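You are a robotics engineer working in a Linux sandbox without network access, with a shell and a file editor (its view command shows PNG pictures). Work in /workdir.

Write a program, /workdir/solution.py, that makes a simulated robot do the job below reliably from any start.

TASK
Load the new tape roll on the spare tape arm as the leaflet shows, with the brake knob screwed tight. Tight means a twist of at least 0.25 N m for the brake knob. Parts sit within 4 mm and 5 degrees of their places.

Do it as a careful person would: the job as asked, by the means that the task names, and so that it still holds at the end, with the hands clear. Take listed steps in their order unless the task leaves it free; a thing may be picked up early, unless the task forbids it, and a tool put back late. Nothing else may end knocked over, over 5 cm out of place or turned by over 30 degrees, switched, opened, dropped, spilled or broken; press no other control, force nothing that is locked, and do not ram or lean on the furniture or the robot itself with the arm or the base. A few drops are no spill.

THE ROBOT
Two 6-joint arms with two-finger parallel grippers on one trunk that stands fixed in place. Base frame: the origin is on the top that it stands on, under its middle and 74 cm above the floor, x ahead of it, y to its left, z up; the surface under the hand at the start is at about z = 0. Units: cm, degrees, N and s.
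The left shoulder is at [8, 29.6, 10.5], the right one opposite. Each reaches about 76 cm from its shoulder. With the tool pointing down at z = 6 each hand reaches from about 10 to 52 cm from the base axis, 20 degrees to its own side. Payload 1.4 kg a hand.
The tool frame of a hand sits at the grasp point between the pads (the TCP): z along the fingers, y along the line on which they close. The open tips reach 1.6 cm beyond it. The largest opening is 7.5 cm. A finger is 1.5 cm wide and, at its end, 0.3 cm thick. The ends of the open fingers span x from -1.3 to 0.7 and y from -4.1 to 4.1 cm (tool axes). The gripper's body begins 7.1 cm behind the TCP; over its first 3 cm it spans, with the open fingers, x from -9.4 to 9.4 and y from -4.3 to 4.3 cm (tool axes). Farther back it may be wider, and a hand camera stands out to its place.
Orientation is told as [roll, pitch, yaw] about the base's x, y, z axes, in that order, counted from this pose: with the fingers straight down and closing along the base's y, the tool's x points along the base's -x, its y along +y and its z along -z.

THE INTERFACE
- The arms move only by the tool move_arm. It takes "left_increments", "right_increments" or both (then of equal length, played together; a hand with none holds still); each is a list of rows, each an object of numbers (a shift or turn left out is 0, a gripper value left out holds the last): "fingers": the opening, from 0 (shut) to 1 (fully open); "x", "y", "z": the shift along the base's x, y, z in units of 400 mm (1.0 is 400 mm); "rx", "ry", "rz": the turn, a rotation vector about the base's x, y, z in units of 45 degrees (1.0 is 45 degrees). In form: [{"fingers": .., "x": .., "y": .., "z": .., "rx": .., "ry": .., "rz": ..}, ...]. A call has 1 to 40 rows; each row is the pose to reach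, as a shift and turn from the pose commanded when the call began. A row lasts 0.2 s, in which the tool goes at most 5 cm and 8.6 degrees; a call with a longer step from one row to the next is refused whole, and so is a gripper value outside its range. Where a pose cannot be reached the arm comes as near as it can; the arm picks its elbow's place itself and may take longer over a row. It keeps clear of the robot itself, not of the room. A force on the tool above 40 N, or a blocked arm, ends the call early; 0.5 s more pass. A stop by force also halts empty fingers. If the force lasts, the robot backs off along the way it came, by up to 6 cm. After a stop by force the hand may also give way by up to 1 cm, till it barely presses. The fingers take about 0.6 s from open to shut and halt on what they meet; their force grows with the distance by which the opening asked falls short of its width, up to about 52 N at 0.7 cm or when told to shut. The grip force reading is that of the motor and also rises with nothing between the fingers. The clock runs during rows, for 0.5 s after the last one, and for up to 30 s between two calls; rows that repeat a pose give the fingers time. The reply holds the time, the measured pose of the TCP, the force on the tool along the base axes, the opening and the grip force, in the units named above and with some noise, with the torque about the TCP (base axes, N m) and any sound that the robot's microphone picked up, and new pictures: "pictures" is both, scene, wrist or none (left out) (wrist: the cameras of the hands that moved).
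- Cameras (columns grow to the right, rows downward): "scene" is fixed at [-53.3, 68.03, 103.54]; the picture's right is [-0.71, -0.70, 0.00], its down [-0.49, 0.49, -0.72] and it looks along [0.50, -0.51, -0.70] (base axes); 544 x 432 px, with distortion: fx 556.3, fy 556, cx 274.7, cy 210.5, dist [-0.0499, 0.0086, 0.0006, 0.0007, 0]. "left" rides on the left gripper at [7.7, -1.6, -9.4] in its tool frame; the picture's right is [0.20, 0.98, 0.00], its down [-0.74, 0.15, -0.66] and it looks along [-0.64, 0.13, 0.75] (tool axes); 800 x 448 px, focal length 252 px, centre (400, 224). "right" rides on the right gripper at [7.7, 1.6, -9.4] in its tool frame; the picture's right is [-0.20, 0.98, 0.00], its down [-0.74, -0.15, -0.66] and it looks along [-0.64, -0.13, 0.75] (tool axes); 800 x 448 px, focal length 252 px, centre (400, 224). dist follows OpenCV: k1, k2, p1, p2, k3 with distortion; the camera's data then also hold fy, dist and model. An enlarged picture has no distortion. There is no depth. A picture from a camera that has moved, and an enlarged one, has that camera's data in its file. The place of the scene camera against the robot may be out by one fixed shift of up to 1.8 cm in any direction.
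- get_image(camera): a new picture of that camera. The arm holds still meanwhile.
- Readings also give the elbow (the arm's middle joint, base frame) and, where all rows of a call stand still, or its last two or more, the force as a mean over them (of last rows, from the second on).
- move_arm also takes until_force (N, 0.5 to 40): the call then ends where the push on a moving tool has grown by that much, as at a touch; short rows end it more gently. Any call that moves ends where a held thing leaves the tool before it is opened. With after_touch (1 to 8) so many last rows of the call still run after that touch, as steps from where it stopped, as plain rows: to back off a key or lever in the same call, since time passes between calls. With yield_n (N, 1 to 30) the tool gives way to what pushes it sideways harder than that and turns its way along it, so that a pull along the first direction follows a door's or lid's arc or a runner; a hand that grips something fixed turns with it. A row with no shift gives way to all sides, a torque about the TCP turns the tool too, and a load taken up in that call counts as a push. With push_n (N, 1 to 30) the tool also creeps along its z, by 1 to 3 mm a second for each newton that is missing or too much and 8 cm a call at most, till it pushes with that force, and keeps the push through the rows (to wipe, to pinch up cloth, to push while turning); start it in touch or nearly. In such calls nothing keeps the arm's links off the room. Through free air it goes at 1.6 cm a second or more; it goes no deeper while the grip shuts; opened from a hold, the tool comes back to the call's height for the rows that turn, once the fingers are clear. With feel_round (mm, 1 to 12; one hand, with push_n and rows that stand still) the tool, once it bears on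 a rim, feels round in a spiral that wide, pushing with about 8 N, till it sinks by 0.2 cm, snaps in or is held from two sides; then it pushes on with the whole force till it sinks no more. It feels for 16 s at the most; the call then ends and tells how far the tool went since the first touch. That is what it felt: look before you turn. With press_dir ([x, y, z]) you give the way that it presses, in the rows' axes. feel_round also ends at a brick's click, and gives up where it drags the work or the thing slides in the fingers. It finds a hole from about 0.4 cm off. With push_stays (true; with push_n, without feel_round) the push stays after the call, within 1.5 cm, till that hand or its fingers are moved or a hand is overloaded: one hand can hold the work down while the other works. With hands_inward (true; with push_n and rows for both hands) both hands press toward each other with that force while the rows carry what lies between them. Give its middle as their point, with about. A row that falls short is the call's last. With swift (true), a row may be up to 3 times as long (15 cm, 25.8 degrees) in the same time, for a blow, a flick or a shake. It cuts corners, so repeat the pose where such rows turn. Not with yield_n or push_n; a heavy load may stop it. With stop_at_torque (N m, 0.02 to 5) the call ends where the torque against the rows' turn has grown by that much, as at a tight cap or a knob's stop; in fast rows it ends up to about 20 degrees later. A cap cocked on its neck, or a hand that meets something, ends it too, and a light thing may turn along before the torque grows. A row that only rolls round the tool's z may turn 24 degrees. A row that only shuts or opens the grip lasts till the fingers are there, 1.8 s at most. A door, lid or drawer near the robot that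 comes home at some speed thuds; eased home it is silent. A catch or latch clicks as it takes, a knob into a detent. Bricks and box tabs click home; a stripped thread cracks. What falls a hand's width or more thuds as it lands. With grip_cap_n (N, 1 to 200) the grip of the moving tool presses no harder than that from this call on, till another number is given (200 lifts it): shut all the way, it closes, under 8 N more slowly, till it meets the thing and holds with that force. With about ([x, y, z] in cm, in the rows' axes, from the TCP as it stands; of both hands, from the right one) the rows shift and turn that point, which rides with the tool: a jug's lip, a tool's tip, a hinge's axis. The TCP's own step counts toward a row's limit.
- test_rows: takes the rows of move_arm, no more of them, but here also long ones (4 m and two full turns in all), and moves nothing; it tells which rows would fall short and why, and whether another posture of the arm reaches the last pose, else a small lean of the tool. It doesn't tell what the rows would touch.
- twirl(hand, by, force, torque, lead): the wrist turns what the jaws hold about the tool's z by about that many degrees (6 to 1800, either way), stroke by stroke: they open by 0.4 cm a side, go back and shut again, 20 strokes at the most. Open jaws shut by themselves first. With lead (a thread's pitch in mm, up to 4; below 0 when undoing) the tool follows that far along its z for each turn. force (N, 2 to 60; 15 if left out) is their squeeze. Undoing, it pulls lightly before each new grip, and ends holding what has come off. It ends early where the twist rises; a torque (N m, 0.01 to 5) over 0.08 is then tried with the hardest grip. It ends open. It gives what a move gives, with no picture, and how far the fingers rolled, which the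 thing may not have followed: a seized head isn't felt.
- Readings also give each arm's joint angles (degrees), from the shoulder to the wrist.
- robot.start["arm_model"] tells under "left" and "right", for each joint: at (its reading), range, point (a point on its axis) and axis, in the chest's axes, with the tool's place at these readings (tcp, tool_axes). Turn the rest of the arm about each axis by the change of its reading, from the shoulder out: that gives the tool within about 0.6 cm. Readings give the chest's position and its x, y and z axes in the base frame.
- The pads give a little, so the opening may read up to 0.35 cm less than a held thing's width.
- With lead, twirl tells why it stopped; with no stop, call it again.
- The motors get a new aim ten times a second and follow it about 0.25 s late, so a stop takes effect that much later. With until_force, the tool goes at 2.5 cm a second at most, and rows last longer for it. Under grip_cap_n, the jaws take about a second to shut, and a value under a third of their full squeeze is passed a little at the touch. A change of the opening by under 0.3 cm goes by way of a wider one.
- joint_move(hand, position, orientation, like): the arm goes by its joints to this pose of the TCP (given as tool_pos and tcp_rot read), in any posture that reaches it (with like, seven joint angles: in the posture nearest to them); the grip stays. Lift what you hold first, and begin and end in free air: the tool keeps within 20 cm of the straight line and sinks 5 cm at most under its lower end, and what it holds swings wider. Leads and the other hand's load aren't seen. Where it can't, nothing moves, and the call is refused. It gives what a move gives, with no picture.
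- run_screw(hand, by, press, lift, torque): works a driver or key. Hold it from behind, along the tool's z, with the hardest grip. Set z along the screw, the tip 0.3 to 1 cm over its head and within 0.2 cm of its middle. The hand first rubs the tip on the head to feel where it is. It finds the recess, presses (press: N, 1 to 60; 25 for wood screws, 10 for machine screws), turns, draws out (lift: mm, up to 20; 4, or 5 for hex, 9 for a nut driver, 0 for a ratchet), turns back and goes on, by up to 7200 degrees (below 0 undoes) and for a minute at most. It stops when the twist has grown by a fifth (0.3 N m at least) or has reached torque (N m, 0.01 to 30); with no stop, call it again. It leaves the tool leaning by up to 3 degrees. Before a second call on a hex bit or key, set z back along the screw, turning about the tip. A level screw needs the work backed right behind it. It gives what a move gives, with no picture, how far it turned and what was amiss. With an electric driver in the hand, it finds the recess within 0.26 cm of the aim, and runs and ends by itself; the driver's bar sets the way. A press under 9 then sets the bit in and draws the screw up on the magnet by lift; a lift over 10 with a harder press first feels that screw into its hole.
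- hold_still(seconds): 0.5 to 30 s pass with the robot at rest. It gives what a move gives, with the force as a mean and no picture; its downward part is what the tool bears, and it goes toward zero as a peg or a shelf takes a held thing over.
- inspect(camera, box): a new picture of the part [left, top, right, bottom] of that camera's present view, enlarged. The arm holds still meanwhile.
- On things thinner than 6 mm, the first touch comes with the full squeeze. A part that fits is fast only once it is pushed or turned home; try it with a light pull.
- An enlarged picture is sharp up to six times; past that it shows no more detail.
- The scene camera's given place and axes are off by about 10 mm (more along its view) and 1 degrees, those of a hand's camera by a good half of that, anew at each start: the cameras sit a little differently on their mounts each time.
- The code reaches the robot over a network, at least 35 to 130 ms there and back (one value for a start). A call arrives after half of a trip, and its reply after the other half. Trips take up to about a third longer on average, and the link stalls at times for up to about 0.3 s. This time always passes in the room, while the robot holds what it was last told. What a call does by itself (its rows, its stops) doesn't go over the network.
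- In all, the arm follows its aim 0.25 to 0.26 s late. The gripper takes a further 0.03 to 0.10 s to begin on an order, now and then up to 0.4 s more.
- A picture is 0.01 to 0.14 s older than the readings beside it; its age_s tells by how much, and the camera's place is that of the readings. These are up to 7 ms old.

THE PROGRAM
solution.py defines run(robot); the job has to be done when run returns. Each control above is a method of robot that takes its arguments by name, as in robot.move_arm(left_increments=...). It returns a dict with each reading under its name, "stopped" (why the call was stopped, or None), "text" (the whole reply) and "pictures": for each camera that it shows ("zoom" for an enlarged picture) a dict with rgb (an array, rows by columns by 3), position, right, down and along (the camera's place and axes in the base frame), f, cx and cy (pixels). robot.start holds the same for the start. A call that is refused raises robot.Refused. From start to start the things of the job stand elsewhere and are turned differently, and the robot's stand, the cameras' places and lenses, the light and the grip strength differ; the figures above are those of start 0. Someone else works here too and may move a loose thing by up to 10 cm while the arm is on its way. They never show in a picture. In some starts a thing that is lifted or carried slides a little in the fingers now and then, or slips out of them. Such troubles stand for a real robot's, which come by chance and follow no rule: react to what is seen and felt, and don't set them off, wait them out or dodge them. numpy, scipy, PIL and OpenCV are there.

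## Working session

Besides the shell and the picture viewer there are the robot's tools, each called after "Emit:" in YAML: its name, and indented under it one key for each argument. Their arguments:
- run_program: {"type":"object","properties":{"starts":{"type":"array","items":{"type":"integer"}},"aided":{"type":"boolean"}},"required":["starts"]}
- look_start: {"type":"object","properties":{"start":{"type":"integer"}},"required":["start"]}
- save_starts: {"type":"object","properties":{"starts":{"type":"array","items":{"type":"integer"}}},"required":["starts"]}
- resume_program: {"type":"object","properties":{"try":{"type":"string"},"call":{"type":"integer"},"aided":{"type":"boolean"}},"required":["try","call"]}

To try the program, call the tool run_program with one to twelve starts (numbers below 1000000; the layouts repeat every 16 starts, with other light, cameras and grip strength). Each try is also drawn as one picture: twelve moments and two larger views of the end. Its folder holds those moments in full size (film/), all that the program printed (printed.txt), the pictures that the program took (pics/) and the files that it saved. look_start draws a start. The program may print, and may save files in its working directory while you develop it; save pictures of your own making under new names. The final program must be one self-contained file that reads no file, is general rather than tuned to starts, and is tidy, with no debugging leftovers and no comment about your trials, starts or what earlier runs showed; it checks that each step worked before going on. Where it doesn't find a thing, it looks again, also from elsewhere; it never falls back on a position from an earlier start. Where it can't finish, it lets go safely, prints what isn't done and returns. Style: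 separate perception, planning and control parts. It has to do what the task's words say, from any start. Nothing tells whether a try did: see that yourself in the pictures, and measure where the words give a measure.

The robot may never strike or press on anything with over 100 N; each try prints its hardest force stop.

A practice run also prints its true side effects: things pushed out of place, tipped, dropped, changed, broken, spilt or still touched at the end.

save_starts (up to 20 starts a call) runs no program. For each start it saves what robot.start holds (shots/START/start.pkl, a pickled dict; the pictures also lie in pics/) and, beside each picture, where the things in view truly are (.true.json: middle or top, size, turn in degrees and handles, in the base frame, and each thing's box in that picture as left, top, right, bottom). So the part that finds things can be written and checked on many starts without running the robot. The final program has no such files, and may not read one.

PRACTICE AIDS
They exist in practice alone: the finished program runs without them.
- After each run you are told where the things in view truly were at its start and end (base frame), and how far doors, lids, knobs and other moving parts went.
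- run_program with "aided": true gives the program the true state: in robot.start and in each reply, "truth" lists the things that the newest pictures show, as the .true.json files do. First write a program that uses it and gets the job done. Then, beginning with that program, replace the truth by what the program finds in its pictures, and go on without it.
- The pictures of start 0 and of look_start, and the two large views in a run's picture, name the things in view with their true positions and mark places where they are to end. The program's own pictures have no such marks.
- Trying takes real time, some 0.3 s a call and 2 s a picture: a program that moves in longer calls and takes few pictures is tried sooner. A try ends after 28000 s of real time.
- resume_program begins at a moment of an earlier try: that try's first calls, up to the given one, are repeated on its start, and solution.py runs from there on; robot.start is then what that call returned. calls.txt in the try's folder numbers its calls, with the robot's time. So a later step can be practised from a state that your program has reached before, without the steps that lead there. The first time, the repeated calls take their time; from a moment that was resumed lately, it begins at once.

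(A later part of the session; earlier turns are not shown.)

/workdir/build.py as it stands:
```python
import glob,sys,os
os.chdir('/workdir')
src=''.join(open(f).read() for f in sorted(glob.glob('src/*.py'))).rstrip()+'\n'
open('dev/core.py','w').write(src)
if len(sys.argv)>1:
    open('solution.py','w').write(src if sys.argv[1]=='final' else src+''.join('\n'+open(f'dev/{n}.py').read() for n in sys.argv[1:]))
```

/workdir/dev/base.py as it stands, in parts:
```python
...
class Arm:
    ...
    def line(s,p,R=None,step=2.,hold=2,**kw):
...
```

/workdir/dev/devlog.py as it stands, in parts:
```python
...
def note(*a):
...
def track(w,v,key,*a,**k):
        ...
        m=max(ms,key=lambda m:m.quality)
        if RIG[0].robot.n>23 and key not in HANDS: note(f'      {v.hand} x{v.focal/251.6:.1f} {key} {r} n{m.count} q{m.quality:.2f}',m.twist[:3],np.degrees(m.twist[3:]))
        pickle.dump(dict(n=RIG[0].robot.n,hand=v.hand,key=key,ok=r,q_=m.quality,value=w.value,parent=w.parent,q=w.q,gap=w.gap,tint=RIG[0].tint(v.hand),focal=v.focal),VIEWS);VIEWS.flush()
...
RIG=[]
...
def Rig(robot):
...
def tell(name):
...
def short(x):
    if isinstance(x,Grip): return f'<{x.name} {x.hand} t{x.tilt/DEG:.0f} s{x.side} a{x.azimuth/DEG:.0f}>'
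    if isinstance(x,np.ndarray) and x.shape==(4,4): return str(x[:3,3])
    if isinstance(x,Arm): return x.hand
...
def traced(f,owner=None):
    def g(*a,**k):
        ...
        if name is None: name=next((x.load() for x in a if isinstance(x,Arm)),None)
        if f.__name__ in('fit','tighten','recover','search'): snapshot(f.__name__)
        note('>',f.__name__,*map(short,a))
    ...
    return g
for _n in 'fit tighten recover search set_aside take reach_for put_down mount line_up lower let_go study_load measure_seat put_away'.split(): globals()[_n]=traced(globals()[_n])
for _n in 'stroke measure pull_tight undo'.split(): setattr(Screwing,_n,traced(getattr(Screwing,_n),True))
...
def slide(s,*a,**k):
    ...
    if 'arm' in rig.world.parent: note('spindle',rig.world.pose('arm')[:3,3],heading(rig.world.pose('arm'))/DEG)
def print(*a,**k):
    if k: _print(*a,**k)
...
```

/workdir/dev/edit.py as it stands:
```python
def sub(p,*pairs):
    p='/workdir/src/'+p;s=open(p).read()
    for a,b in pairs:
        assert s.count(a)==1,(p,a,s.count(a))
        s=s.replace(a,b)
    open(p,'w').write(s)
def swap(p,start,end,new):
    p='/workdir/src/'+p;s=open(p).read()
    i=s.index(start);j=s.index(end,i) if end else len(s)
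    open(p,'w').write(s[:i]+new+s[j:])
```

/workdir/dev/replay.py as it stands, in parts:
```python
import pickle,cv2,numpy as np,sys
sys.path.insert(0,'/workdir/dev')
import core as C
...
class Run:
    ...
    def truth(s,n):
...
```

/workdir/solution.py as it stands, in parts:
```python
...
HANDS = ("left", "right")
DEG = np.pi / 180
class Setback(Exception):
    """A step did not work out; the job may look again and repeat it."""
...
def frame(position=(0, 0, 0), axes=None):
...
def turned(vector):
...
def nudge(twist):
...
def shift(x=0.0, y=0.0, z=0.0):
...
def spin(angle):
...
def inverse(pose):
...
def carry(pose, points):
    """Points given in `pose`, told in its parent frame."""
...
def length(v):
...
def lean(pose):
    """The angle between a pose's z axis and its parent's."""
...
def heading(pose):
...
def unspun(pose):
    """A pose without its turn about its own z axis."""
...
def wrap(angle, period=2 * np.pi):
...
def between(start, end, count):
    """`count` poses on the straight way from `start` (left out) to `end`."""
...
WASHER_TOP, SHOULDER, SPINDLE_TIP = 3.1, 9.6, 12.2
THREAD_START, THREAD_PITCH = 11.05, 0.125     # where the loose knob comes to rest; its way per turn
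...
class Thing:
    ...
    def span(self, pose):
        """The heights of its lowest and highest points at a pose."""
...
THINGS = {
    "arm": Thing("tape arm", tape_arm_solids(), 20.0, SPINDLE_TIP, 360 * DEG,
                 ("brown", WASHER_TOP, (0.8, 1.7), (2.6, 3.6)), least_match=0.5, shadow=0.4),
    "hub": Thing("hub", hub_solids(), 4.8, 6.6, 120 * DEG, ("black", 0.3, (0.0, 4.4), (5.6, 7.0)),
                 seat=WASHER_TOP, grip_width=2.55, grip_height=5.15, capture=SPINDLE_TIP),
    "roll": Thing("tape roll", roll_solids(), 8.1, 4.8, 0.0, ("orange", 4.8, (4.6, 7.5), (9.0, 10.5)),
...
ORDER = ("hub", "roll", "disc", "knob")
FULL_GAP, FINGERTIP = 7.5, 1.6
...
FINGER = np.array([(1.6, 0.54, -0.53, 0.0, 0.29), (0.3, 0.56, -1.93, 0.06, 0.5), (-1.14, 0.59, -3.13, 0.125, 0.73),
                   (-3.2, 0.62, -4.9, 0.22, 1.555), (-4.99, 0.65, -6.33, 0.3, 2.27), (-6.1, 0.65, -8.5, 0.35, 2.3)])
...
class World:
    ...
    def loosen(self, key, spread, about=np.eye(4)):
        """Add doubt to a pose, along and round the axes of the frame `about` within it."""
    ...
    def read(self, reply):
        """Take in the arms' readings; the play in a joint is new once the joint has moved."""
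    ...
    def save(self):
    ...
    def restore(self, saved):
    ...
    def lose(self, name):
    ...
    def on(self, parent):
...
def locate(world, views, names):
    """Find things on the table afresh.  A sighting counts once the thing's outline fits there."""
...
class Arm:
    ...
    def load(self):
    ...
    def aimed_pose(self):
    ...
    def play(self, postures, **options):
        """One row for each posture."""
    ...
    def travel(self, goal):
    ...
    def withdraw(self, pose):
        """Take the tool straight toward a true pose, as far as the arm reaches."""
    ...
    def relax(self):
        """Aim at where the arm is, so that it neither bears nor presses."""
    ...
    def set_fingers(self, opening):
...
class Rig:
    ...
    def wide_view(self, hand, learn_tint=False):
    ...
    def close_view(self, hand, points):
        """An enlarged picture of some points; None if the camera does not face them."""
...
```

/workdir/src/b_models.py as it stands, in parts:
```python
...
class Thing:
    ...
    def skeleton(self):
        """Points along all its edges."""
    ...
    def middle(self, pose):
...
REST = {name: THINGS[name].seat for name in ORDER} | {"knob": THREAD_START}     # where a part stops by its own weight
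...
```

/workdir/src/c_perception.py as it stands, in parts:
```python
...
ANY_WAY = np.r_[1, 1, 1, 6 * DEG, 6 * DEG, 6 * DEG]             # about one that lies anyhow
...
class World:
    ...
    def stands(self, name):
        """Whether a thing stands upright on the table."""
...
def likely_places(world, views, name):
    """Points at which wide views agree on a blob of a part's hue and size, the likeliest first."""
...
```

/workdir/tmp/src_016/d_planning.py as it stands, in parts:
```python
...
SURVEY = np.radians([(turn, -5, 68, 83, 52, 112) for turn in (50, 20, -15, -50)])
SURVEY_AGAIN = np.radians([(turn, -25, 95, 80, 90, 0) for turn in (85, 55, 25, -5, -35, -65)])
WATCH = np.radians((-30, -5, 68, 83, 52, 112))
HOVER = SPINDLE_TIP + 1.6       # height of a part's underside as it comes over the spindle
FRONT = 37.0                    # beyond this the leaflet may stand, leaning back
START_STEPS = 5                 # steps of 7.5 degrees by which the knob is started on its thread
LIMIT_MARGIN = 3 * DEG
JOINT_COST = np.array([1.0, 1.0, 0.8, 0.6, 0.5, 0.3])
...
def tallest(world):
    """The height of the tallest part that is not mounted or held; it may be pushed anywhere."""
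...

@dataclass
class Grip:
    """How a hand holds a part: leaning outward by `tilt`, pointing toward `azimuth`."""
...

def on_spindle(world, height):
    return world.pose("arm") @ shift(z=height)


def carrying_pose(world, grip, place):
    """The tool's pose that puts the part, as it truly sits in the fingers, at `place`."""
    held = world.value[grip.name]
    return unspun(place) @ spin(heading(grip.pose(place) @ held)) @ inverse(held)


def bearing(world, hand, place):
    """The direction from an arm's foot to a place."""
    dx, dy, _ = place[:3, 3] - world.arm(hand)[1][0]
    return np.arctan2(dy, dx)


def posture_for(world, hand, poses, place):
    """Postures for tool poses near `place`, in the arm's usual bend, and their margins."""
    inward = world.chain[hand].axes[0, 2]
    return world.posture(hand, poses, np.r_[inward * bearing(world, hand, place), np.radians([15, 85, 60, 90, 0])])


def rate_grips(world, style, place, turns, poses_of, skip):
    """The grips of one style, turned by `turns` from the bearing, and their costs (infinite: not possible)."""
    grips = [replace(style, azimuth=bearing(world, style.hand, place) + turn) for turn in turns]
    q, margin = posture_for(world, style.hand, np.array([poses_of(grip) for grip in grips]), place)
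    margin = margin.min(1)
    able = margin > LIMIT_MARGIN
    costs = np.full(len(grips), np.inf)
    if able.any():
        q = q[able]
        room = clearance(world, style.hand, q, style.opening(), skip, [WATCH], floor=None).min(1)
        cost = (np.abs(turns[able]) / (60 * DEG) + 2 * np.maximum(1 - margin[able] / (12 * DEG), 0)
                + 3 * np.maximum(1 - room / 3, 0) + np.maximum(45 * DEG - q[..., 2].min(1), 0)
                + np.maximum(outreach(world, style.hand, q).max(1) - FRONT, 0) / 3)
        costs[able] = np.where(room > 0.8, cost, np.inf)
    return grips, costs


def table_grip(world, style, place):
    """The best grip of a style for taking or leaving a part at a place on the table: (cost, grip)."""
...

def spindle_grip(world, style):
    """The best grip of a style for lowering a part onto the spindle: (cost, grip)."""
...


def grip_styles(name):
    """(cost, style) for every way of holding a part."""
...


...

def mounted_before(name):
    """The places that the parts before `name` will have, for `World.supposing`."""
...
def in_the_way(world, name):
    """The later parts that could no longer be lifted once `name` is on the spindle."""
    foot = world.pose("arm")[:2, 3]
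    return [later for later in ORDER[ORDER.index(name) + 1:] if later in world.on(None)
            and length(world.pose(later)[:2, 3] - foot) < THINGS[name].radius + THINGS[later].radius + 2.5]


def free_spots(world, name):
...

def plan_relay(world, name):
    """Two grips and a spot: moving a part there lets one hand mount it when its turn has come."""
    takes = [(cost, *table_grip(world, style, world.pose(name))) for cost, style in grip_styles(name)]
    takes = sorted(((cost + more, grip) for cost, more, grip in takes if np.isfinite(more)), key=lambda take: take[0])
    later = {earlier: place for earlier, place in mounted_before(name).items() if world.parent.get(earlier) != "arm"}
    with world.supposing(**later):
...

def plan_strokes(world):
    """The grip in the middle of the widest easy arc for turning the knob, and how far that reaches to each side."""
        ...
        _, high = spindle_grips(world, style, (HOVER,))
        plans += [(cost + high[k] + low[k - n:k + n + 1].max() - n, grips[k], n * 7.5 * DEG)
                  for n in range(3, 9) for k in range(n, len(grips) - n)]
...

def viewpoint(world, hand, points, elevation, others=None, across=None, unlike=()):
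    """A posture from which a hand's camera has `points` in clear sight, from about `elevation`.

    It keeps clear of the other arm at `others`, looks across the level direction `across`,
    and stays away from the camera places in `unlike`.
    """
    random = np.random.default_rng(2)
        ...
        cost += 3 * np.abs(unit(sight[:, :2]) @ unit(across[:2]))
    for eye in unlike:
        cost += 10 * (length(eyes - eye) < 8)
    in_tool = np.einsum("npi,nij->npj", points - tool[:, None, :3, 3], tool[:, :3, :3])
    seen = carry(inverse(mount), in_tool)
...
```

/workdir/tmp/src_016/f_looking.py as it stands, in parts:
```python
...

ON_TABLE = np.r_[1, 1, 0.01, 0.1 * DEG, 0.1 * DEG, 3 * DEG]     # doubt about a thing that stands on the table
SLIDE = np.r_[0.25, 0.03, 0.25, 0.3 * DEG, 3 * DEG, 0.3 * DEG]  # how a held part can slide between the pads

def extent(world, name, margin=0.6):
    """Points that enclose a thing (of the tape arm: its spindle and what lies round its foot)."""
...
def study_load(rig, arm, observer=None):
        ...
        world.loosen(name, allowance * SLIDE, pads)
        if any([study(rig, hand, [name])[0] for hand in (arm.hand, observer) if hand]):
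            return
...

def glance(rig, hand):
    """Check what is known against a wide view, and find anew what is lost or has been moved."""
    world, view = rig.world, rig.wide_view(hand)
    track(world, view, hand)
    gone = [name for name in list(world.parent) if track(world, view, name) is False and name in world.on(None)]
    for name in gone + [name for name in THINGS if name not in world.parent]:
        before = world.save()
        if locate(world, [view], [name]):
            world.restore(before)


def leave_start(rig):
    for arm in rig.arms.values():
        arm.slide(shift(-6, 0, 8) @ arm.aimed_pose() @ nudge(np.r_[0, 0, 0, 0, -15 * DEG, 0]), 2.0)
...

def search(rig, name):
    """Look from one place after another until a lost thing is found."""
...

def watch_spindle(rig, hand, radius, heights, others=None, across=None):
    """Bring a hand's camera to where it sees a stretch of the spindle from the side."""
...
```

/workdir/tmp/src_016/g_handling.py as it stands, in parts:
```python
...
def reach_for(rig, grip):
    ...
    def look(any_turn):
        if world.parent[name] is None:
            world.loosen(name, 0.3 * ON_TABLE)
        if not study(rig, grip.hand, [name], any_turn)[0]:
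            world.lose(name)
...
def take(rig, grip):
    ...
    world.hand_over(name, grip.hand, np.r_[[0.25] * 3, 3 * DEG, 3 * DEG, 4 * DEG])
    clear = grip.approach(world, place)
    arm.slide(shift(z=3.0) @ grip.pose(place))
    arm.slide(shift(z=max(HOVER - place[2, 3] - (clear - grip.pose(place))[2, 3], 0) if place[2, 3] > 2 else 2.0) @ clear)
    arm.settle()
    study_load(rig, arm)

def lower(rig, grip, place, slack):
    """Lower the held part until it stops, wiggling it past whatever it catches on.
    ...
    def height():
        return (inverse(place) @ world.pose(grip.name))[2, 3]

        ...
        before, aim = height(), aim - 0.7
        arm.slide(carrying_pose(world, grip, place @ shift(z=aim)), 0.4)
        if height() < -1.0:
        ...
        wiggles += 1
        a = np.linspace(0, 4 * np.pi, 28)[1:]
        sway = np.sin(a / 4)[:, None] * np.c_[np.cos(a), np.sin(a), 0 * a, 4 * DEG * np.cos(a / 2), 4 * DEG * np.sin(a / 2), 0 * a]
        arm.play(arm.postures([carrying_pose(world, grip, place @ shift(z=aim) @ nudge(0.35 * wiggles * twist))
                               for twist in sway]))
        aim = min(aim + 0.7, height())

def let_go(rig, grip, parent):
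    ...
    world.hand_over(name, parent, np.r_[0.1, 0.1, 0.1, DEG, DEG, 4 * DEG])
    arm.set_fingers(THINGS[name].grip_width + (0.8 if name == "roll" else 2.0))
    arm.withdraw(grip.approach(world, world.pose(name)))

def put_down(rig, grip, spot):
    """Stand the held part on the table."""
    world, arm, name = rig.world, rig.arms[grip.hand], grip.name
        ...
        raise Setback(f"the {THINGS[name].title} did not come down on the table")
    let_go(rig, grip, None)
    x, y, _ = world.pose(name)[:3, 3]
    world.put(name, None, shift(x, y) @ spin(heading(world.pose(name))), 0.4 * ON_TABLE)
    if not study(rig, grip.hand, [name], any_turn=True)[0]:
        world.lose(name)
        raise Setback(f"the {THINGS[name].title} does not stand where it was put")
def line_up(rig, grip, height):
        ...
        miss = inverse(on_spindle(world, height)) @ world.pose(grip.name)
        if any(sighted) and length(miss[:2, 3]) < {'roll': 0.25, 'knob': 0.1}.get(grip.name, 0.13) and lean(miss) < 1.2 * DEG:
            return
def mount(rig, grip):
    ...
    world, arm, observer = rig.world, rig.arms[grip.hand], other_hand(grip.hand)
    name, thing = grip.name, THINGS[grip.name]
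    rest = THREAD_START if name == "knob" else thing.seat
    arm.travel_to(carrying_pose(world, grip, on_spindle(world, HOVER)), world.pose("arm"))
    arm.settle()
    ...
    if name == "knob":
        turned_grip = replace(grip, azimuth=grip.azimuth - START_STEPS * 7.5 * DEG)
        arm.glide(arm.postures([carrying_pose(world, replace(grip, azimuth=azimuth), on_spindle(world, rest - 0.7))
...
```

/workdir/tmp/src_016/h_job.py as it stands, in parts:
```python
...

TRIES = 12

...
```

```bash
cd /workdir && cat > tmp/s.py <<'E'
import sys;sys.path.insert(0,'/workdir/dev')
from edit import *
swap('d_planning.py','@dataclass\nclass Grip','def bearing','''def on_spindle(world, height):
    return world.pose("arm") @ shift(z=height)


def off_axis(world, pose):
    """How far a pose is from the spindle's axis."""
    return length((pose - world.pose("arm"))[:2, 3])


@dataclass
class Grip:
    """How a hand holds a part: pointing toward `azimuth`, and leaning by `tilt` against the part's axis."""
    name: str
    hand: str
    tilt: float
    side: int = 1       # where the fingers take the part by its wall: on which side
    azimuth: float = 0.0
    reference: np.ndarray = field(default_factory=frame)    # the frame in which the azimuth counts

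    def hold(self):
        tilt = round(self.tilt / DEG)
        return min(THINGS[self.name].holds, key=lambda hold: abs(tilt - np.clip(tilt, *hold.tilts)))

    def opening(self):
        return min(THINGS[self.name].grip_width + self.hold().play, FULL_GAP)

    def pose(self, place):
        """The tool's pose when the part has the pose `place`, whose turn does not count."""
        hold = self.hold()
        axes = turned((0, 0, self.azimuth)) @ turned((0, -self.tilt, 0)) @ np.diag([-1.0, 1, -1])
        tool = shift(z=hold.height) @ frame(axes=axes) @ shift(0, self.side * hold.offset, hold.beyond - FINGERTIP)
        return unspun(place, self.reference) @ tool

    def approach(self, world, place):
        """The pose, above whatever stands about, from which the fingers go straight in."""
        tool = self.pose(place)
        tip = (tool @ shift(z=FINGERTIP))[2, 3]
        rise = max(THINGS[self.name].span(place)[1], tallest(world)) + 2.8 - tip
        if off_axis(world, place) < 3 and lean(place) < 12 * DEG:
            return shift(z=max(rise, SPINDLE_TIP + 1.5 - tip)) @ tool
        return tool @ shift(z=-min(rise / max(-tool[2, 2], 0.1), 12))

    def way_in(self, world, place):
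        return [self.pose(place), *between(self.pose(place), self.approach(world, place), 3)]

    def lifted(self, world, place):
        """The pose to which a part is lifted from `place`."""
        thing = THINGS[self.name]
        if place[2, 3] < 0.3 and lean(place) < 2 * DEG:
            return shift(z=2) @ self.approach(world, place)
        clear = HOVER if off_axis(world, place) < thing.radius + 3 else tallest(world) + 2
        return shift(z=max(clear - thing.span(place)[0], 4)) @ self.pose(place)


def carrying_pose(world, grip, place):
    """The tool's pose that puts the part, as it truly sits in the fingers, at `place`."""
    held = world.value[grip.name]
    return unspun(place, grip.pose(place) @ held) @ inverse(held)


''')
swap('d_planning.py','def rate_grips','def spindle_grip(','''def rate_grips(world, grips, place, poses_of, skip):
    """The costs of some grips of one style, each of which must pass `poses_of(grip)` (infinite: not possible)."""
    hand, opening = grips[0].hand, grips[0].opening()
    poses = np.array([poses_of(grip) for grip in grips])
    q, margin = posture_for(world, hand, poses, place)
    margin = margin.min(1)
    corners = [(x, side * (opening / 2 + 0.3), z) for z, *edges in FINGER[:, :3] for x in edges for side in (1, -1)]
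    able = (margin > LIMIT_MARGIN) & (carry(poses, corners)[..., 2].min((1, 2)) > 0.2)
    costs = np.full(len(grips), np.inf)
    if able.any():
        q = q[able]
        room = clearance(world, hand, q, opening, skip, [WATCH], floor=None).min(1)
        cost = (2 * np.maximum(1 - margin[able] / (12 * DEG), 0) + 3 * np.maximum(1 - room / 3, 0)
                + np.maximum(45 * DEG - q[..., 2].min(1), 0)
                + np.maximum(outreach(world, hand, q).max(1) - FRONT, 0) / 3)
        costs[able] = np.where(room > 0.8, cost, np.inf)
    return costs


def rate_fan(world, style, place, turns, poses_of, skip):
    """The grips of one style, turned by `turns` from the bearing, and their costs."""
    ahead = bearing(world, style.hand, place)
    grips = [replace(style, azimuth=ahead + turn) for turn in turns]
    return grips, rate_grips(world, grips, place, poses_of, skip) + np.abs(turns) / (60 * DEG)


def table_grip(world, style, place):
    """The best grip of a style for taking or leaving a part at a place on the table: (cost, grip)."""
    grips, costs = rate_fan(world, style, place, TABLE_TURNS, lambda grip: grip.way_in(world, place), [style.name])
    return costs.min(), grips[costs.argmin()]


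def spindle_grips(world, style, heights):
    """The grips of a style that can hold a part on the spindle at all of `heights`, and their costs."""
    places = [on_spindle(world, height) for height in heights]
    grips, costs = rate_fan(world, style, places[0], SPINDLE_TURNS, lambda grip: list(map(grip.pose, places)),
                            [*world.on("arm"), style.name, "arm"])
    if style.name == "roll":        # the finger in its core has to go down between two ribs of the hub
        finger = np.array([grip.azimuth for grip in grips]) + style.side * 82 * DEG
        from_gap = np.abs(wrap(finger - heading(world.pose("hub")) - 60 * DEG, 120 * DEG))
        costs += np.where(from_gap < 22 * DEG, from_gap / (20 * DEG), np.inf)
    return grips, costs


''')
swap('d_planning.py','def grip_styles','def mounted_before','''def grip_styles(name, tilts=range(5, 50, 5)):
    """(cost, style) for the ways of holding a part at some tilts."""
    styles = (Grip(name, hand, tilt * DEG, side) for hand, tilt, side in product(HANDS, tilts, (1, -1)))
    return [(abs(style.tilt / DEG - 20) / 15, style) for style in styles if style.side == 1 or style.hold().offset]


def mishap_cost(grip, failed):
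    """What makes a grip less welcome after others like it have failed."""
    return sum((other.name, other.hand, other.side) == (grip.name, grip.hand, grip.side)
               and abs(other.tilt - grip.tilt) < 7 * DEG for other in failed)


def cheapest(plans):
    """The rest of the (cost, ...) tuple with the least cost; None if none is possible."""
    cost, *plan = min(plans, key=lambda plan: plan[0], default=(np.inf,))
    return plan if np.isfinite(cost) else None


def mounting_styles(world, name):
    """(cost, grip at the spindle) for every style in which a part can be mounted."""
    rated = [(cost, *spindle_grip(world, style)) for cost, style in grip_styles(name)]
    return [(cost + more, grip) for cost, more, grip in rated if np.isfinite(more)]


def plan_transfer(world, name, failed):
    """The grips with which one hand can take a part and mount it; None if no hand can."""
    plans = []
    for cost, at_spindle in mounting_styles(world, name):
        on_table = world.parent[name] is None
        more, at_start = table_grip(world, at_spindle, world.pose(name)) if on_table else (0, at_spindle)
        plans.append((cost + more + mishap_cost(at_start, failed), at_start, at_spindle))
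    return cheapest(plans)


def rescue_grips(world, name):
    """(cost, grip) for the ways of taking a part that lies anyhow; the cheap ones can set it most nearly upright."""
    place, holds = world.pose(name), THINGS[name].holds
    level = place @ spin(np.arctan2(place[2, 1], place[2, 0]))      # its y axis is level
    tilts = sorted({tilt for hold in holds for tilt in range(hold.tilts[0], hold.tilts[1] + 1, 5)})
    rated = []
    for cost, style in grip_styles(name, tilts):
        grips = [replace(style, azimuth=azimuth, reference=level) for azimuth in np.radians(range(0, 360, 15))]
        _, askew, steep = np.array([grip.pose(place)[2, :3] for grip in grips]).T
        usable = np.flatnonzero((steep < -0.5) & ((np.abs(askew) < 0.3) | (style.hold() is holds[0])))
        grips = [grips[k] for k in usable]
        if grips:
            costs = rate_grips(world, grips, place,
                               lambda grip: [*grip.way_in(world, place), grip.lifted(world, place)], [name])
            rated += zip(cost + costs + 3 * np.abs(askew[usable]), grips)
    return rated


def plan_rescue(world, name, failed):
    """The grip with which to take a part that is astray, on the spindle or elsewhere; None if there is none."""
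    rated = (mounting_styles if world.parent[name] == "arm" else rescue_grips)(world, name)
    plan = cheapest((cost + mishap_cost(grip, failed), grip) for cost, grip in rated)
    return plan and plan[0]


''')
sub('d_planning.py',
('''def plan_strokes(world):''','''def resting_pose(grip, spot, slant):
    """The pose of a part that touches the table at a spot while it leans by `slant` about the closing line."""
    pose = spot @ frame(axes=turned(slant * grip.pose(spot)[:3, 1]))
    return shift(z=-THINGS[grip.name].span(pose)[0]) @ pose


def plan_set_down(world, name):
    """A grip and a pose on the table in which a held part can be left as nearly upright as the hand allows."""
    held = world.value[name]
    style = Grip(name, world.parent[name], np.arctan2(-held[0, 2], -held[2, 2]), 1 if held[1, 3] < 0 else -1)
    spots = free_spots(world, name)[:120:3]
    slants = dict.fromkeys(style.tilt - np.clip(style.tilt, -most, most) for most in np.radians(range(65, 20, -4)))
    for slant, spot in product(slants, spots):
        def poses_of(grip):
            place = resting_pose(grip, spot, slant)
            return [*(carrying_pose(world, grip, shift(z=z) @ place) for z in (0, tallest(world) + 3)),
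                    grip.approach(world, place)]

        grips, costs = rate_fan(world, style, spot, TABLE_TURNS, poses_of, [name])
        if costs.min() < 5:
            return grips[costs.argmin()], resting_pose(grips[costs.argmin()], spot, slant)
    raise Setback(f"no free place for the {THINGS[name].title}")


def plan_strokes(world):'''),
('''START_STEPS = 5                 # steps of 7.5 degrees by which the knob is started on its thread
''','''STEP = 7.5 * DEG                # between the grips that are tried at the spindle
SPINDLE_TURNS, TABLE_TURNS = STEP * np.arange(-8, 9), 2 * STEP * np.arange(-7, 8)
START_STEPS = 5                 # steps by which the knob is started on its thread
'''),
('n * 7.5 * DEG','n * STEP'),
('''    foot = world.pose("arm")[:2, 3]
    return [later for later in ORDER[ORDER.index(name) + 1:] if later in world.on(None)
            and length(world.pose(later)[:2, 3] - foot) < THINGS[name].radius + THINGS[later].radius + 2.5]
''','''    return [later for later in ORDER[ORDER.index(name) + 1:] if later in world.on(None)
            and off_axis(world, world.pose(later)) < THINGS[name].radius + THINGS[later].radius + 2.5]
'''),
(', across=None, unlike=()):',', across=None):'),
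('''    It keeps clear of the other arm at `others`, looks across the level direction `across`,
    and stays away from the camera places in `unlike`.
''','''    It keeps clear of the other arm at `others`, and looks across the level direction `across`.
'''),
('''    for eye in unlike:
        cost += 10 * (length(eyes - eye) < 8)
''',''))

swap('f_looking.py','ON_TABLE = ','def extent','')
swap('f_looking.py','def glance','def leave_start','''def glance(rig, hand):
    """Check what is known against a wide view, and find anew what has been moved on the table."""
    world, view = rig.world, rig.wide_view(hand)
    track(world, view, hand)
    for name in [name for name in list(world.parent) if track(world, view, name) == 0 and name != "arm"]:
        before = world.save()
        if world.stands(name) and locate(world, [view], [name]):
            world.restore(before)
    view.slopes.clear()
    return view


''')
swap('f_looking.py','def search','def watch_spindle','''def look_round(rig, postures, points=None):
    """Views from some postures of both arms: wide ones, or enlargements of `points`."""
    views = []
    for hand, arm in rig.arms.items():
        for posture in postures:
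            arm.travel(posture)
            view = glance(rig, hand)
            views.append(view if points is None else rig.close_view(hand, points))
        arm.travel(WATCH)
    return [view for view in views if view]


def search(rig, name):
    """Look for a lost thing all over the table, then closely at each place where it may be."""
    world, views = rig.world, []
    for postures in (SURVEY, SURVEY_AGAIN):
        views += look_round(rig, postures)
        if name == "arm":
            locate(world, views, [name])
        for place in [] if name == "arm" else likely_places(world, views, name)[:2]:
            world.read(rig.reply)
            if name not in world.parent:
                around = place + (THINGS[name].size + 2) * np.vstack([np.eye(3), -np.eye(3)])
                locate_fallen(world, look_round(rig, postures, around), name, place)
        world.read(rig.reply)
        if name in world.parent:
            return
    raise Setback(f"the {THINGS[name].title} is not to be seen")


''')
sub('f_looking.py',('if any([study(rig, hand, [name])[0] for hand in (arm.hand, observer) if hand]):','if any([study(rig, hand, [name], any_turn=allowance > 1)[0] for hand in (arm.hand, observer) if hand]):'))

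sub('g_handling.py',
('''        if world.parent[name] is None:
            world.loosen(name, 0.3 * ON_TABLE)
''','''        if world.parent[name] is None:
            world.loosen(name, 0.3 * (ON_TABLE if world.stands(name) else ANY_WAY))
'''),
('''    clear = grip.approach(world, place)
    arm.slide(shift(z=3.0) @ grip.pose(place))
    arm.slide(shift(z=max(HOVER - place[2, 3] - (clear - grip.pose(place))[2, 3], 0) if place[2, 3] > 2 else 2.0) @ clear)
''','''    arm.slide(shift(z=3.0) @ grip.pose(place))
    arm.slide(grip.lifted(world, place))
'''),
('return (inverse(place) @ world.pose(grip.name))[2, 3]','return (world.pose(grip.name) - place)[2, 3]'),
('arm.slide(carrying_pose(world, grip, place @ shift(z=aim)), 0.4)','arm.slide(carrying_pose(world, grip, shift(z=aim) @ place), 0.4)'),
('''        a = np.linspace(0, 4 * np.pi, 28)[1:]
        sway = np.sin(a / 4)[:, None] * np.c_[np.cos(a), np.sin(a), 0 * a, 4 * DEG * np.cos(a / 2), 4 * DEG * np.sin(a / 2), 0 * a]
        arm.play(arm.postures([carrying_pose(world, grip, place @ shift(z=aim) @ nudge(0.35 * wiggles * twist))
                               for twist in sway]))
''','''        arm.play(arm.postures([carrying_pose(world, grip, shift(z=aim) @ place @ nudge(twist))
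                               for twist in wiggle(0.35 * wiggles)]))
'''),
('''def lower(rig''','''def wiggle(size):
    """Twists that go round twice in a circle that widens and closes again, with a slight rocking."""
    a = np.linspace(0, 4 * np.pi, 28)[1:, None]
    rocking = 4 * DEG * np.c_[np.cos(a / 2), np.sin(a / 2), 0 * a]
    return size * np.sin(a / 4) * np.c_[np.cos(a), np.sin(a), 0 * a, rocking]


def lower(rig'''),
('(0.8 if name == "roll" else 2.0)','(0.8 if grip.hold().offset else 2.0)'),
('''def put_down(rig, grip, spot):
    """Stand the held part on the table."""''','''def put_down(rig, grip, spot):
    """Set the held part down on the table at the pose `spot`.  If that leans, it has to be looked for afterwards."""'''),
('''    let_go(rig, grip, None)
    x, y, _''','''    let_go(rig, grip, None)
    if lean(spot) > 10 * DEG:
        world.lose(name)
        return
    x, y, _'''),
("""{'roll': 0.25, 'knob': 0.1}.get(grip.name, 0.13)""","THINGS[grip.name].aim"),
('''    name, thing = grip.name, THINGS[grip.name]
    rest = THREAD_START if name == "knob" else thing.seat
''','''    name, thing, rest = grip.name, THINGS[grip.name], REST[grip.name]
'''),
('START_STEPS * 7.5 * DEG','START_STEPS * STEP'))

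swap('h_job.py','TRIES = 12',None,'''MOST_STEPS = 60
MOST_REPEATS = 6    # of one and the same setback


def stand_back(rig):
    for arm in sorted(rig.arms.values(), key=lambda arm: -arm.pose()[2, 3]):
        if not arm.load():
            arm.opening = FULL_GAP
            arm.travel(WATCH)


def back_out(arm):
    """Open empty fingers and draw them back from among the things."""
    world = arm.world
    arm.relax()
    arm.set_fingers(min(max(arm.opening, world.gap[arm.hand] + 1.0), FULL_GAP))
    by_spindle = "arm" in world.parent and off_axis(world, arm.pose()) < 10
    rise = (SPINDLE_TIP if by_spindle else tallest(world)) + 4 - arm.pose()[2, 3]
    if rise > 0:
        arm.withdraw(arm.pose() @ shift(z=-1.1 * rise))


def put_away(rig, arm):
    """Leave a held part on the nearest free place, as nearly upright as can be."""
    world, name = rig.world, arm.load()
    part = world.pose(name)
    if off_axis(world, part) < 3 and part[2, 3] < HOVER:
        arm.slide(shift(z=HOVER - part[2, 3]) @ arm.aimed_pose(), 0.5)
    stand_back(rig)
    put_down(rig, *plan_set_down(world, name))


def recover(rig):
    """Get both hands empty and clear."""
    for _ in range(4):
        try:
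            for arm in rig.arms.values():
                if not arm.load():
                    back_out(arm)
            for arm in rig.arms.values():
                if arm.load():
                    put_away(rig, arm)
            return stand_back(rig)
        except Setback as setback:
            print(f"While clearing the hands: {setback}.")


class Job:
    """Picks each step from the state that the things are seen to be in."""

    def __init__(self, rig):
        self.rig, self.world = rig, rig.world
        self.failed = []        # grips that did not work out
        self.twist = None       # with which the knob was pulled tight

    @contextmanager
    def trying(self, grip):
        self.failed.append(grip)
        yield
        self.failed.pop()

    def to_mount(self):
        return list(dropwhile(lambda name: sits_at(self.world, name, REST[name]), ORDER))

    def astray(self):
        """The parts that are neither standing on the table nor on the spindle in their turn, highest first."""
        to_mount, world = self.to_mount(), self.world
        astray = [name for name in to_mount
                  if not world.stands(name) and (name != to_mount[0] or world.parent[name] != "arm")]
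        return sorted(astray, key=lambda name: -THINGS[name].middle(world.pose(name))[2])

    def rescue(self, name):
        """Take a part from wherever it has landed and leave it on a free place."""
        grip = plan_rescue(self.world, name, self.failed)
        if not grip:
            raise Setback(f"no hand can take the {THINGS[name].title} where it lies")
        with self.trying(grip):
            take(self.rig, grip)
        put_away(self.rig, self.rig.arms[grip.hand])

    def set_aside(self, name):
        at_table, at_spot, spot = plan_relay(self.world, name, self.failed)
        with self.trying(at_table):
            take(self.rig, at_table)
        put_down(self.rig, at_spot, spot)

    def fit(self, name):
        """Bring a part onto the spindle, or at least to where one hand can do that."""
        plan = plan_transfer(self.world, name, self.failed)
        if not plan:
            return self.set_aside(name)
        with self.trying(plan[0]):
            take(self.rig, plan[0])
            mount(self.rig, plan[1])

    def fasten(self):
        self.twist = tighten(self.rig)
        if self.twist is None:      # it did not follow the thread and is loose again
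            stand_back(self.rig)
            self.fit("knob")

    def step(self):
        """Do what is due next.  True once the whole job has been seen to be done."""
        lost = [name for name in THINGS if name not in self.world.parent]
        if lost:
            search(self.rig, lost[0])
        elif astray := self.astray():
            self.rescue(astray[0])
        elif to_mount := self.to_mount():
            self.twist = None
            if blocking := in_the_way(self.world, to_mount[0]):
                self.set_aside(blocking[0])
            else:
                self.fit(to_mount[0])
        elif self.twist is None:
            self.fasten()
        else:
            return True
        return False

    def carry_out(self):
        setbacks = Counter()
        for _ in range(MOST_STEPS):
            try:
                done = self.step()
                stand_back(self.rig)
                if done:
                    return True
            except Setback as setback:
                print(f"Setback: {setback}.")
                recover(self.rig)
                setbacks[str(setback)] += 1
                if setbacks[str(setback)] > MOST_REPEATS:
                    break
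        return False


def run(robot):
    rig = Rig(robot)
    leave_start(rig)
    survey(rig)
    job = Job(rig)
    print("Done" if job.carry_out() else "Not done", job.twist)
''')
sub('d_planning.py',
('def plan_relay(world, name):','def plan_relay(world, name, failed):'),
('''    takes = sorted(((cost + more, grip) for cost, more, grip in takes if np.isfinite(more)), key=lambda take: take[0])
''','''    takes = [(cost + more + mishap_cost(grip, failed), grip) for cost, more, grip in takes if np.isfinite(more)]
    takes.sort(key=lambda take: take[0])
'''))
E
python tmp/s.py && python - <<'E'
p='/workdir/dev/devlog.py';s=open(p).read()
s=s.replace("for _n in 'fit tighten recover search set_aside take reach_for put_down mount line_up lower let_go study_load measure_seat put_away'.split(): globals()[_n]=traced(globals()[_n])",
"for _n in 'tighten recover search take reach_for put_down mount line_up lower let_go study_load measure_seat put_away'.split(): globals()[_n]=traced(globals()[_n])\nfor _n in 'fit rescue set_aside'.split(): setattr(Job,_n,traced(getattr(Job,_n)))")
s=s.replace("in('fit','tighten','recover','search')","in('fit','tighten','recover','search','rescue','put_away')")
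s=s.replace("""    if isinstance(x,np.ndarray) and x.shape==(4,4): return str(x[:3,3])""","""    if isinstance(x,np.ndarray) and x.shape==(4,4): return f'{x[:3,3]} l{lean(x)/DEG:.0f}'""")
s=s.replace("{key} {r} n{m.count}","{key} {bool(r)} n{m.count}")
s=s.replace("def print(*a","""_lf=locate_fallen
FALLEN=open('fallen.pkl','wb')
def locate_fallen(w,views,name,place):
    pickle.dump(dict(w=(w.value,w.parent,w.covariance,w.q,w.gap),name=name,place=place,truth=RIG[0].robot.truth.get(name),views=[dict(vars(v),rgb=cv2.imencode('.png',np.clip(v.rgb*.7,0,255).astype(np.uint8))[1],slopes={},reply=dict(v.reply,pictures={})) for v in views]),FALLEN);FALLEN.flush()
    note('> locate_fallen',name,place,len(views));_lf(w,views,name,place);note('< locate_fallen',tell(name))
def print(*a""")
open(p,'w').write(s)
E
cat > dev/resume.py <<'E'
import glob,os
def stream(path):
    with open(path,'rb') as f:
        while True:
            try: yield pickle.load(f)
            except Exception: return
def resumed(robot):
    S=robot.start;found=[]
    for f in glob.glob('/workdir/runs/*/states.pkl'):
        for st in stream(f):
            r=st['reply']
            if abs(r['time_s']-S['time_s'])<15 and all(np.allclose(r[k],S[k],atol=.1) for k in('left_tool_pos','right_tool_pos','left_tcp_rot','right_tcp_rot')):
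                found.append((round(abs(r['time_s']-S['time_s']),1),os.path.dirname(f),-st['n'],len(found),st))
    _,d,_,_,st=min(found)
    start=next(stream(d+'/log.pkl'))[2]
    start=dict(start,pictures={c:dict(p,rgb=np.ascontiguousarray(cv2.imdecode(p['rgb'],-1)[...,::-1])) for c,p in start['pictures'].items()})
    class R:
        Refused=robot.Refused
        def __getattr__(s,k): return getattr(robot,k)
    r=R();r.start=start
    rig=Rig(r);w=rig.world
    w.value,w.parent,w.covariance,w.q,w.gap=st['w'];rig.tints=st['tints'];rig.reply=S;w.read(S);rig.robot.n=100
    for h,a in rig.arms.items(): a.aim,a.sag,a.opening=st['arms'][h]
    print('resumed',d,st['n'],st['tag'])
    return rig
class Finished(BaseException): pass
def run(robot):
    rig=resumed(robot);job=Job(rig)
    def stop(*a):
        rig.robot.get_image(camera='scene');print([tell(n) for n in ORDER]);raise Finished
    if os.path.exists('/workdir/tmp/stop_at_fit'): job.fit=job.fasten=stop
    try:
        if any(a.load() for a in rig.arms.values()): recover(rig)
        print(job.carry_out(),job.twist)
    except Finished: pass
E
touch tmp/stop_at_fit; python build.py devlog resume && python -c "import ast;ast.parse(open('/workdir/solution.py').read())"; for s in 16 17 18 19 22 23 25 26 28 30 31; do python - <<E
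import sys;sys.path.insert(0,'/workdir/dev')
from replay import *
st=[x for x in stream('/workdir/runs/015_start$s/states.pkl') if x['tag']=='dropped'][-1]
L=open('/workdir/runs/015_start$s/calls.txt').read().split('\n');print($s,st['n'],st['reply']['time_s'],[l[:60] for l in L if l.split()[:1] and l.split()[0].strip('.:') in (str(st['n']-1),str(st['n']))])
E
done
```

```text
16 256 550.3 ['255 550.3 s move_arm', '256 550.3 s get_image']
17 145 303.7 ['144 303.7 s move_arm', '145 303.9 s get_image']
18 178 384.3 ['177 384.3 s move_arm', '178 384.4 s get_image']
19 129 279.5 ['128 279.5 s move_arm', '129 279.5 s get_image']
22 43 105.0 ['42 105.0 s move_arm', '43 105.0 s get_image']
23 71 157.3 ['70 157.3 s move_arm', '71 157.3 s get_image']
25 176 368.8 ['175 368.8 s move_arm', '176 368.9 s get_image']
26 217 428.9 ['216 428.9 s move_arm', '217 428.9 s get_image']
28 240 506.2 ['239 506.2 s move_arm', '240 506.2 s get_image']
30 162 336.8 ['161 336.8 s move_arm', '162 336.9 s get_image']
31 196 404.3 ['195 404.3 s move_arm', '196 404.4 s get_image']
```

Emit:
resume_program:
  try: "015_start22"
  call: 42
  aided: true

```text
start 22: the program crashed; ended at 105 s after 0 calls; force stops 0; side effects: none; picture: runs/017_start22/film.png
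truly, at the start (base frame, cm): ribbed roll hub middle [13.2, -11.1, 3.3], turned 151.0 degrees; new sealer tape roll middle [21.8, 14.0, 2.4], turned 0.0 degrees; keeper disc middle [27.8, -23.3, 1.0], turned 22.0 degrees; brake knob middle [41.0, -13.9, 1.2], turned 61.0 degrees; leaflet middle [53.4, 33.3, 13.3], turned -107.0 degrees
truly, at the end (base frame, cm): ribbed roll hub middle [10.5, -15.4, 3.3], turned 154.0 degrees; new sealer tape roll middle [21.8, 14.0, 2.4], turned 0.0 degrees; keeper disc middle [27.8, -23.3, 1.0], turned 22.0 degrees; brake knob middle [41.0, -13.9, 1.2], turned 61.0 degrees; leaflet middle [53.4, 33.3, 13.3], turned -107.0 degrees
Traceback (most recent call last):
  File "solution.py", line 2302, in run
    rig=resumed(robot);job=Job(rig)
  File "solution.py", line 2288, in resumed
    _,d,_,_,st=min(found)
               ~~~^^^^^^^
ValueError: min() iterable argument is empty
```

```bash
cd /workdir && ls tmp/dropcount | wc -l; cat runs/017_start22/calls.txt | tail -3; ls runs/017_start22; cp solution.py tmp/sol_keep.py; cat > solution.py <<'E'
import glob,pickle
def run(robot):
    print({k:v for k,v in robot.start.items() if k not in('pictures','text','truth')})
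    print(len(glob.glob('/workdir/runs/*/states.pkl')))
E
python - <<'E'
import sys;sys.path.insert(0,'/workdir/dev')
from replay import *
st=[x for x in stream('/workdir/runs/015_start22/states.pkl') if x['tag']=='dropped'][-1]
print({k:v for k,v in st['reply'].items() if k not in('pictures','text','truth')})
E
```

```text
12
40 97.2 s move_arm
41 98.8 s move_arm
42 104.6 s move_arm
calls.txt
detail.txt
fallen.pkl
film
film.png
printed.txt
solution.py
states.pkl
views.pkl
{'stopped': None, 'time_s': 105.0, 'left_tool_pos': [39.11, 33.54, 38.93], 'left_tcp_rot': [-27.0, 42.7, 118.9], 'left_wrist_force': [1.5, 1.2, 0.8], 'left_wrist_torque': [0.07, -0.07, -0.03], 'left_finger_gap': 7.48, 'left_grip_force': 0.1, 'left_joint angles': [-29.9, -5.1, 0.0, 69.0, 82.0, 52.3, 111.8], 'left_elbow': [5.8, 29.92, 36.88], 'right_tool_pos': [38.78, -33.62, 39.27], 'right_tcp_rot': [26.5, 43.2, -119.7], 'right_wrist_force': [0.7, 0.1, 1.3], 'right_wrist_torque': [-0.02, 0.01, -0.02], 'right_finger_gap': 7.49, 'right_grip_force': 0.0, 'right_joint angles': [-30.4, -5.2, 0.0, 68.1, 83.1, 51.9, 112.0], 'right_elbow': [5.79, -29.51, 36.86], "left joints allow a turn about the tool's z of": [40.0, 0.0], 'chest position': [0.02, -0.0, 10.49], 'chest axes': [[1.0, 0.0, 0.0], [0.0, 1.0, 0.0], [0.0, 0.0, 1.0]]}
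```

Emit:
resume_program:
  try: "015_start22"
  call: 42
  aided: true

```text
start 22: the program ran to its end; ended at 105 s after 0 calls; force stops 0; side effects: none; picture: runs/018_start22/film.png
truly, at the start (base frame, cm): ribbed roll hub middle [13.2, -11.1, 3.3], turned 151.0 degrees; new sealer tape roll middle [21.8, 14.0, 2.4], turned 0.0 degrees; keeper disc middle [27.8, -23.3, 1.0], turned 22.0 degrees; brake knob middle [41.0, -13.9, 1.2], turned 61.0 degrees; leaflet middle [53.4, 33.3, 13.3], turned -107.0 degrees
truly, at the end (base frame, cm): ribbed roll hub middle [10.5, -15.4, 3.3], turned 154.0 degrees; new sealer tape roll middle [21.8, 14.0, 2.4], turned 0.0 degrees; keeper disc middle [27.8, -23.3, 1.0], turned 22.0 degrees; brake knob middle [41.0, -13.9, 1.2], turned 61.0 degrees; leaflet middle [53.4, 33.3, 13.3], turned -107.0 degrees
{'stopped': None, 'time_s': 104.6, 'left_tool_pos': [39.11, 33.54, 39.04], 'left_tcp_rot': [-27.1, 42.5, 118.7], 'left_wrist_force': [1.0, 1.3, -0.6], 'left_wrist_torque': [0.1, -0.04, -0.07], 'left_finger_gap': 7.49, 'left_grip_force': 0.1, 'left_joint angles': [-29.8, -4.9, 0.0, 68.4, 82.3, 52.4, 111.5], 'left_elbow': [5.45, 29.92, 36.62], 'right_tool_pos': [38.78, -33.7, 39.06], 'right_tcp_rot': [25.7, 43.0, -120.3], 'right_wrist_force': [1.0, -1.1, 2.2], 'right_wrist_torque': [-0.02, 0.05, 0.02], 'right_finger_gap': 7.49, 'right_grip_force': 0.0, 'right_joint angles': [-30.5, -4.9, 0.0, 68.1, 83.6, 52.0, 111.8], 'right_elbow': [5.9, -29.84, 36.71], "left joints allow a turn about the tool's z of": [40.0, 0.0], 'chest position': [0.02, -0.0, 10.49], 'chest axes': [[1.0, 0.0, 0.0], [0.0, 1.0, 0.0], [0.0, 0.0, 1.0]], 'arm_model': {'left': {'at': [0.47, 25.09, 0.0, 76.17, 79.94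, 89.52, 0.58], 'range': [[-148.0, 173.0], [-88.0, 118.0], [0.0, 0.0], [2.0, 175.0], [-88.0, 88.0], [2.0, 178.0], [-118.0, 118.0]], 'point': [[6.0, 30.0, -4.09], [8.0, 29.98, 0.0], [8.0, 29.98, 0.0], [19.19, 29.89, 23.91], [44.39, 29.69, 25.01], [48.19, 29.66, 17.53], [44.17, 29.66, 14.09]], 'axis': [[0.0, 0.0, -1.0], [0.0081, 1.0, 0.0], [0.0, 0.0, 0.0], [0.0081, 1.0, 0.0], [0.0081, 1.0, 0.0], [0.9998, -0.0081, -0.0209], [0.0209, 0.0081, 0.9997]], 'slides': [False, False, False, False, False, False, False], 'tcp': [39.49, 29.55, 1.08], 'tool_axes': [[-0.9998, -0.0019, 0.021], [-0.0021, 1.0, -0.0081], [-0.0209, -0.0081, -0.9997]]}, 'right': {'at': [0.48, 25.93, 0.0, 73.81, 80.79, 89.05, 0.58], 'range': [[-148.0, 173.0], [-88.0, 118.0], [0.0, 0.0], [2.0, 175.0], [-88.0, 88.0], [2.0, 178.0], [-118.0, 118.0]], 'point': [[6.0, -30.0, -4.09], [8.0, -29.98, 0.0], [8.0, -29.98, 0.0], [19.54, -29.89, 23.75], [44.71, -29.68, 25.51], [48.59, -29.65, 18.08], [44.6, -29.62, 14.58]], 'axis': [[0.0, 0.0, 1.0], [-0.0083, 1.0, 0.0], [0.0, 0.0, 0.0], [-0.0083, 1.0, 0.0], [-0.0083, 1.0, 0.0], [-0.9999, -0.0083, 0.0093], [-0.0094, 0.0165, -0.9998]], 'slides': [False, False, False, False, False, False, False], 'tcp': [40.08, -29.4, 1.53], 'tool_axes': [[-1.0, 0.0019, 0.0095], [0.0021, 0.9999, 0.0165], [-0.0094, 0.0165, -0.9998]]}}}
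29
```

```bash
cd /workdir && cat > dev/tip.py <<'E'
import os,json
class Finished(BaseException): pass
def upset(rig,job,name,target,over,rng):
    w=rig.world
    takes=[(abs(t-40)/10+table_grip(w,s,w.pose(name))[0],table_grip(w,s,w.pose(name))[1]) for t in (20,30,35,40) for _,s in grip_styles(name,[t])]
    grip=cheapest(takes)[0];take(rig,grip);arm=rig.arms[grip.hand];th=THINGS[name]
    lim=w.chain[grip.hand].limits+(6*DEG,-6*DEG)
    q=rng.uniform(np.maximum(lim[:,0],np.radians([-60,-30,30,-90,0,-120])),np.minimum(lim[:,1],np.radians([110,90,150,90,180,120])),(150000,6))
    T=w.arm(grip.hand,q)[0];P=T@w.value[name];M=(P@shift(z=th.height/2))[:,:3,3]
    ok=(M[:,0]>14)&(M[:,0]<34)&(abs(M[:,1])<45)&(M[:,2]<22)&(T[:,2,2]<0.0)
    q,P,M=q[ok],P[ok],M[ok]
    low=carry(P,th.skeleton[::5])[...,2].min(1);L=np.degrees(np.arccos(P[:,2,2]))
    if over: 
        at=w.pose(over)[:2,3]+rng.normal(size=2)*2.5;cost=length(M[:,:2]-at)/1.5+low/4
    else:
        free=np.array([s[:2,3] for s in free_spots(w,name)]);cost=length(M[:,None,:2]-free).min(1)/1.5+low/2
    cost=cost+abs(L-target)/7+100*(low<.8)
    o=np.argsort(cost)[:1500];o=o[(clearance(w,grip.hand,q[o],floor=.5)>1)&(outreach(w,grip.hand,q[o])<FRONT)]
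    k=o[0];arm.travel(q[k]);arm.settle()
    w.lose(name);arm.set_fingers(FULL_GAP);arm.sag=np.zeros(6)
    arm.withdraw(arm.pose()@shift(z=-7));recover(rig);rig.robot.get_image(camera='scene')
    t=rig.robot.truth[name];print('UPSET',name,'released at lean %.0f low %.1f ->'%(L[k],low[k]),t['centre'],t['tilt'])
def run(robot):
    plans=json.load(open('/workdir/tmp/tip.json'));k=len(os.listdir('/workdir/tmp/tipcount'));open(f'/workdir/tmp/tipcount/{k}','w')
    rng=np.random.default_rng(int(abs(robot.start['left_tool_pos'][0]*1e4)))
    rig=Rig(robot);leave_start(rig);survey(rig);job=Job(rig);w=rig.world
    fit=job.fit
    def stop(*a): raise Finished
    for item in plans[k%len(plans)]:
        if item=='finish':
            job.fit=fit;job.__dict__.pop('fasten',None);job.__dict__.pop('set_aside',None);print('finished',job.carry_out(),job.twist);return
        try:
            if isinstance(item,str):
                job.fit=lambda n:(fit(n) if ORDER.index(n)<=ORDER.index(item) else stop());job.fasten=stop;job.__dict__.pop('set_aside',None)
            else:
                job.fit=job.fasten=job.set_aside=stop
                try: upset(rig,job,*item,rng)
                except Setback as e: print('harness:',e);recover(rig)
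            print('GAVE UP',job.carry_out());return
        except Finished:
            rig.robot.get_image(camera='scene')
            if not isinstance(item,str): print('AFTER',tell(item[0]))
E
cat > dev/settip.sh <<'E'
#!/bin/bash
cd /workdir; rm -rf tmp/tipcount; mkdir -p tmp/tipcount; echo "$1" > tmp/tip.json; python build.py devlog tip; python -c "import ast,json;ast.parse(open('solution.py').read());json.load(open('tmp/tip.json'))"
E
chmod +x dev/settip.sh; dev/settip.sh '[[["hub",100,null],["knob",90,null]],[["disc",120,null],["knob",150,null]]]'
```

```text
(no output)
```

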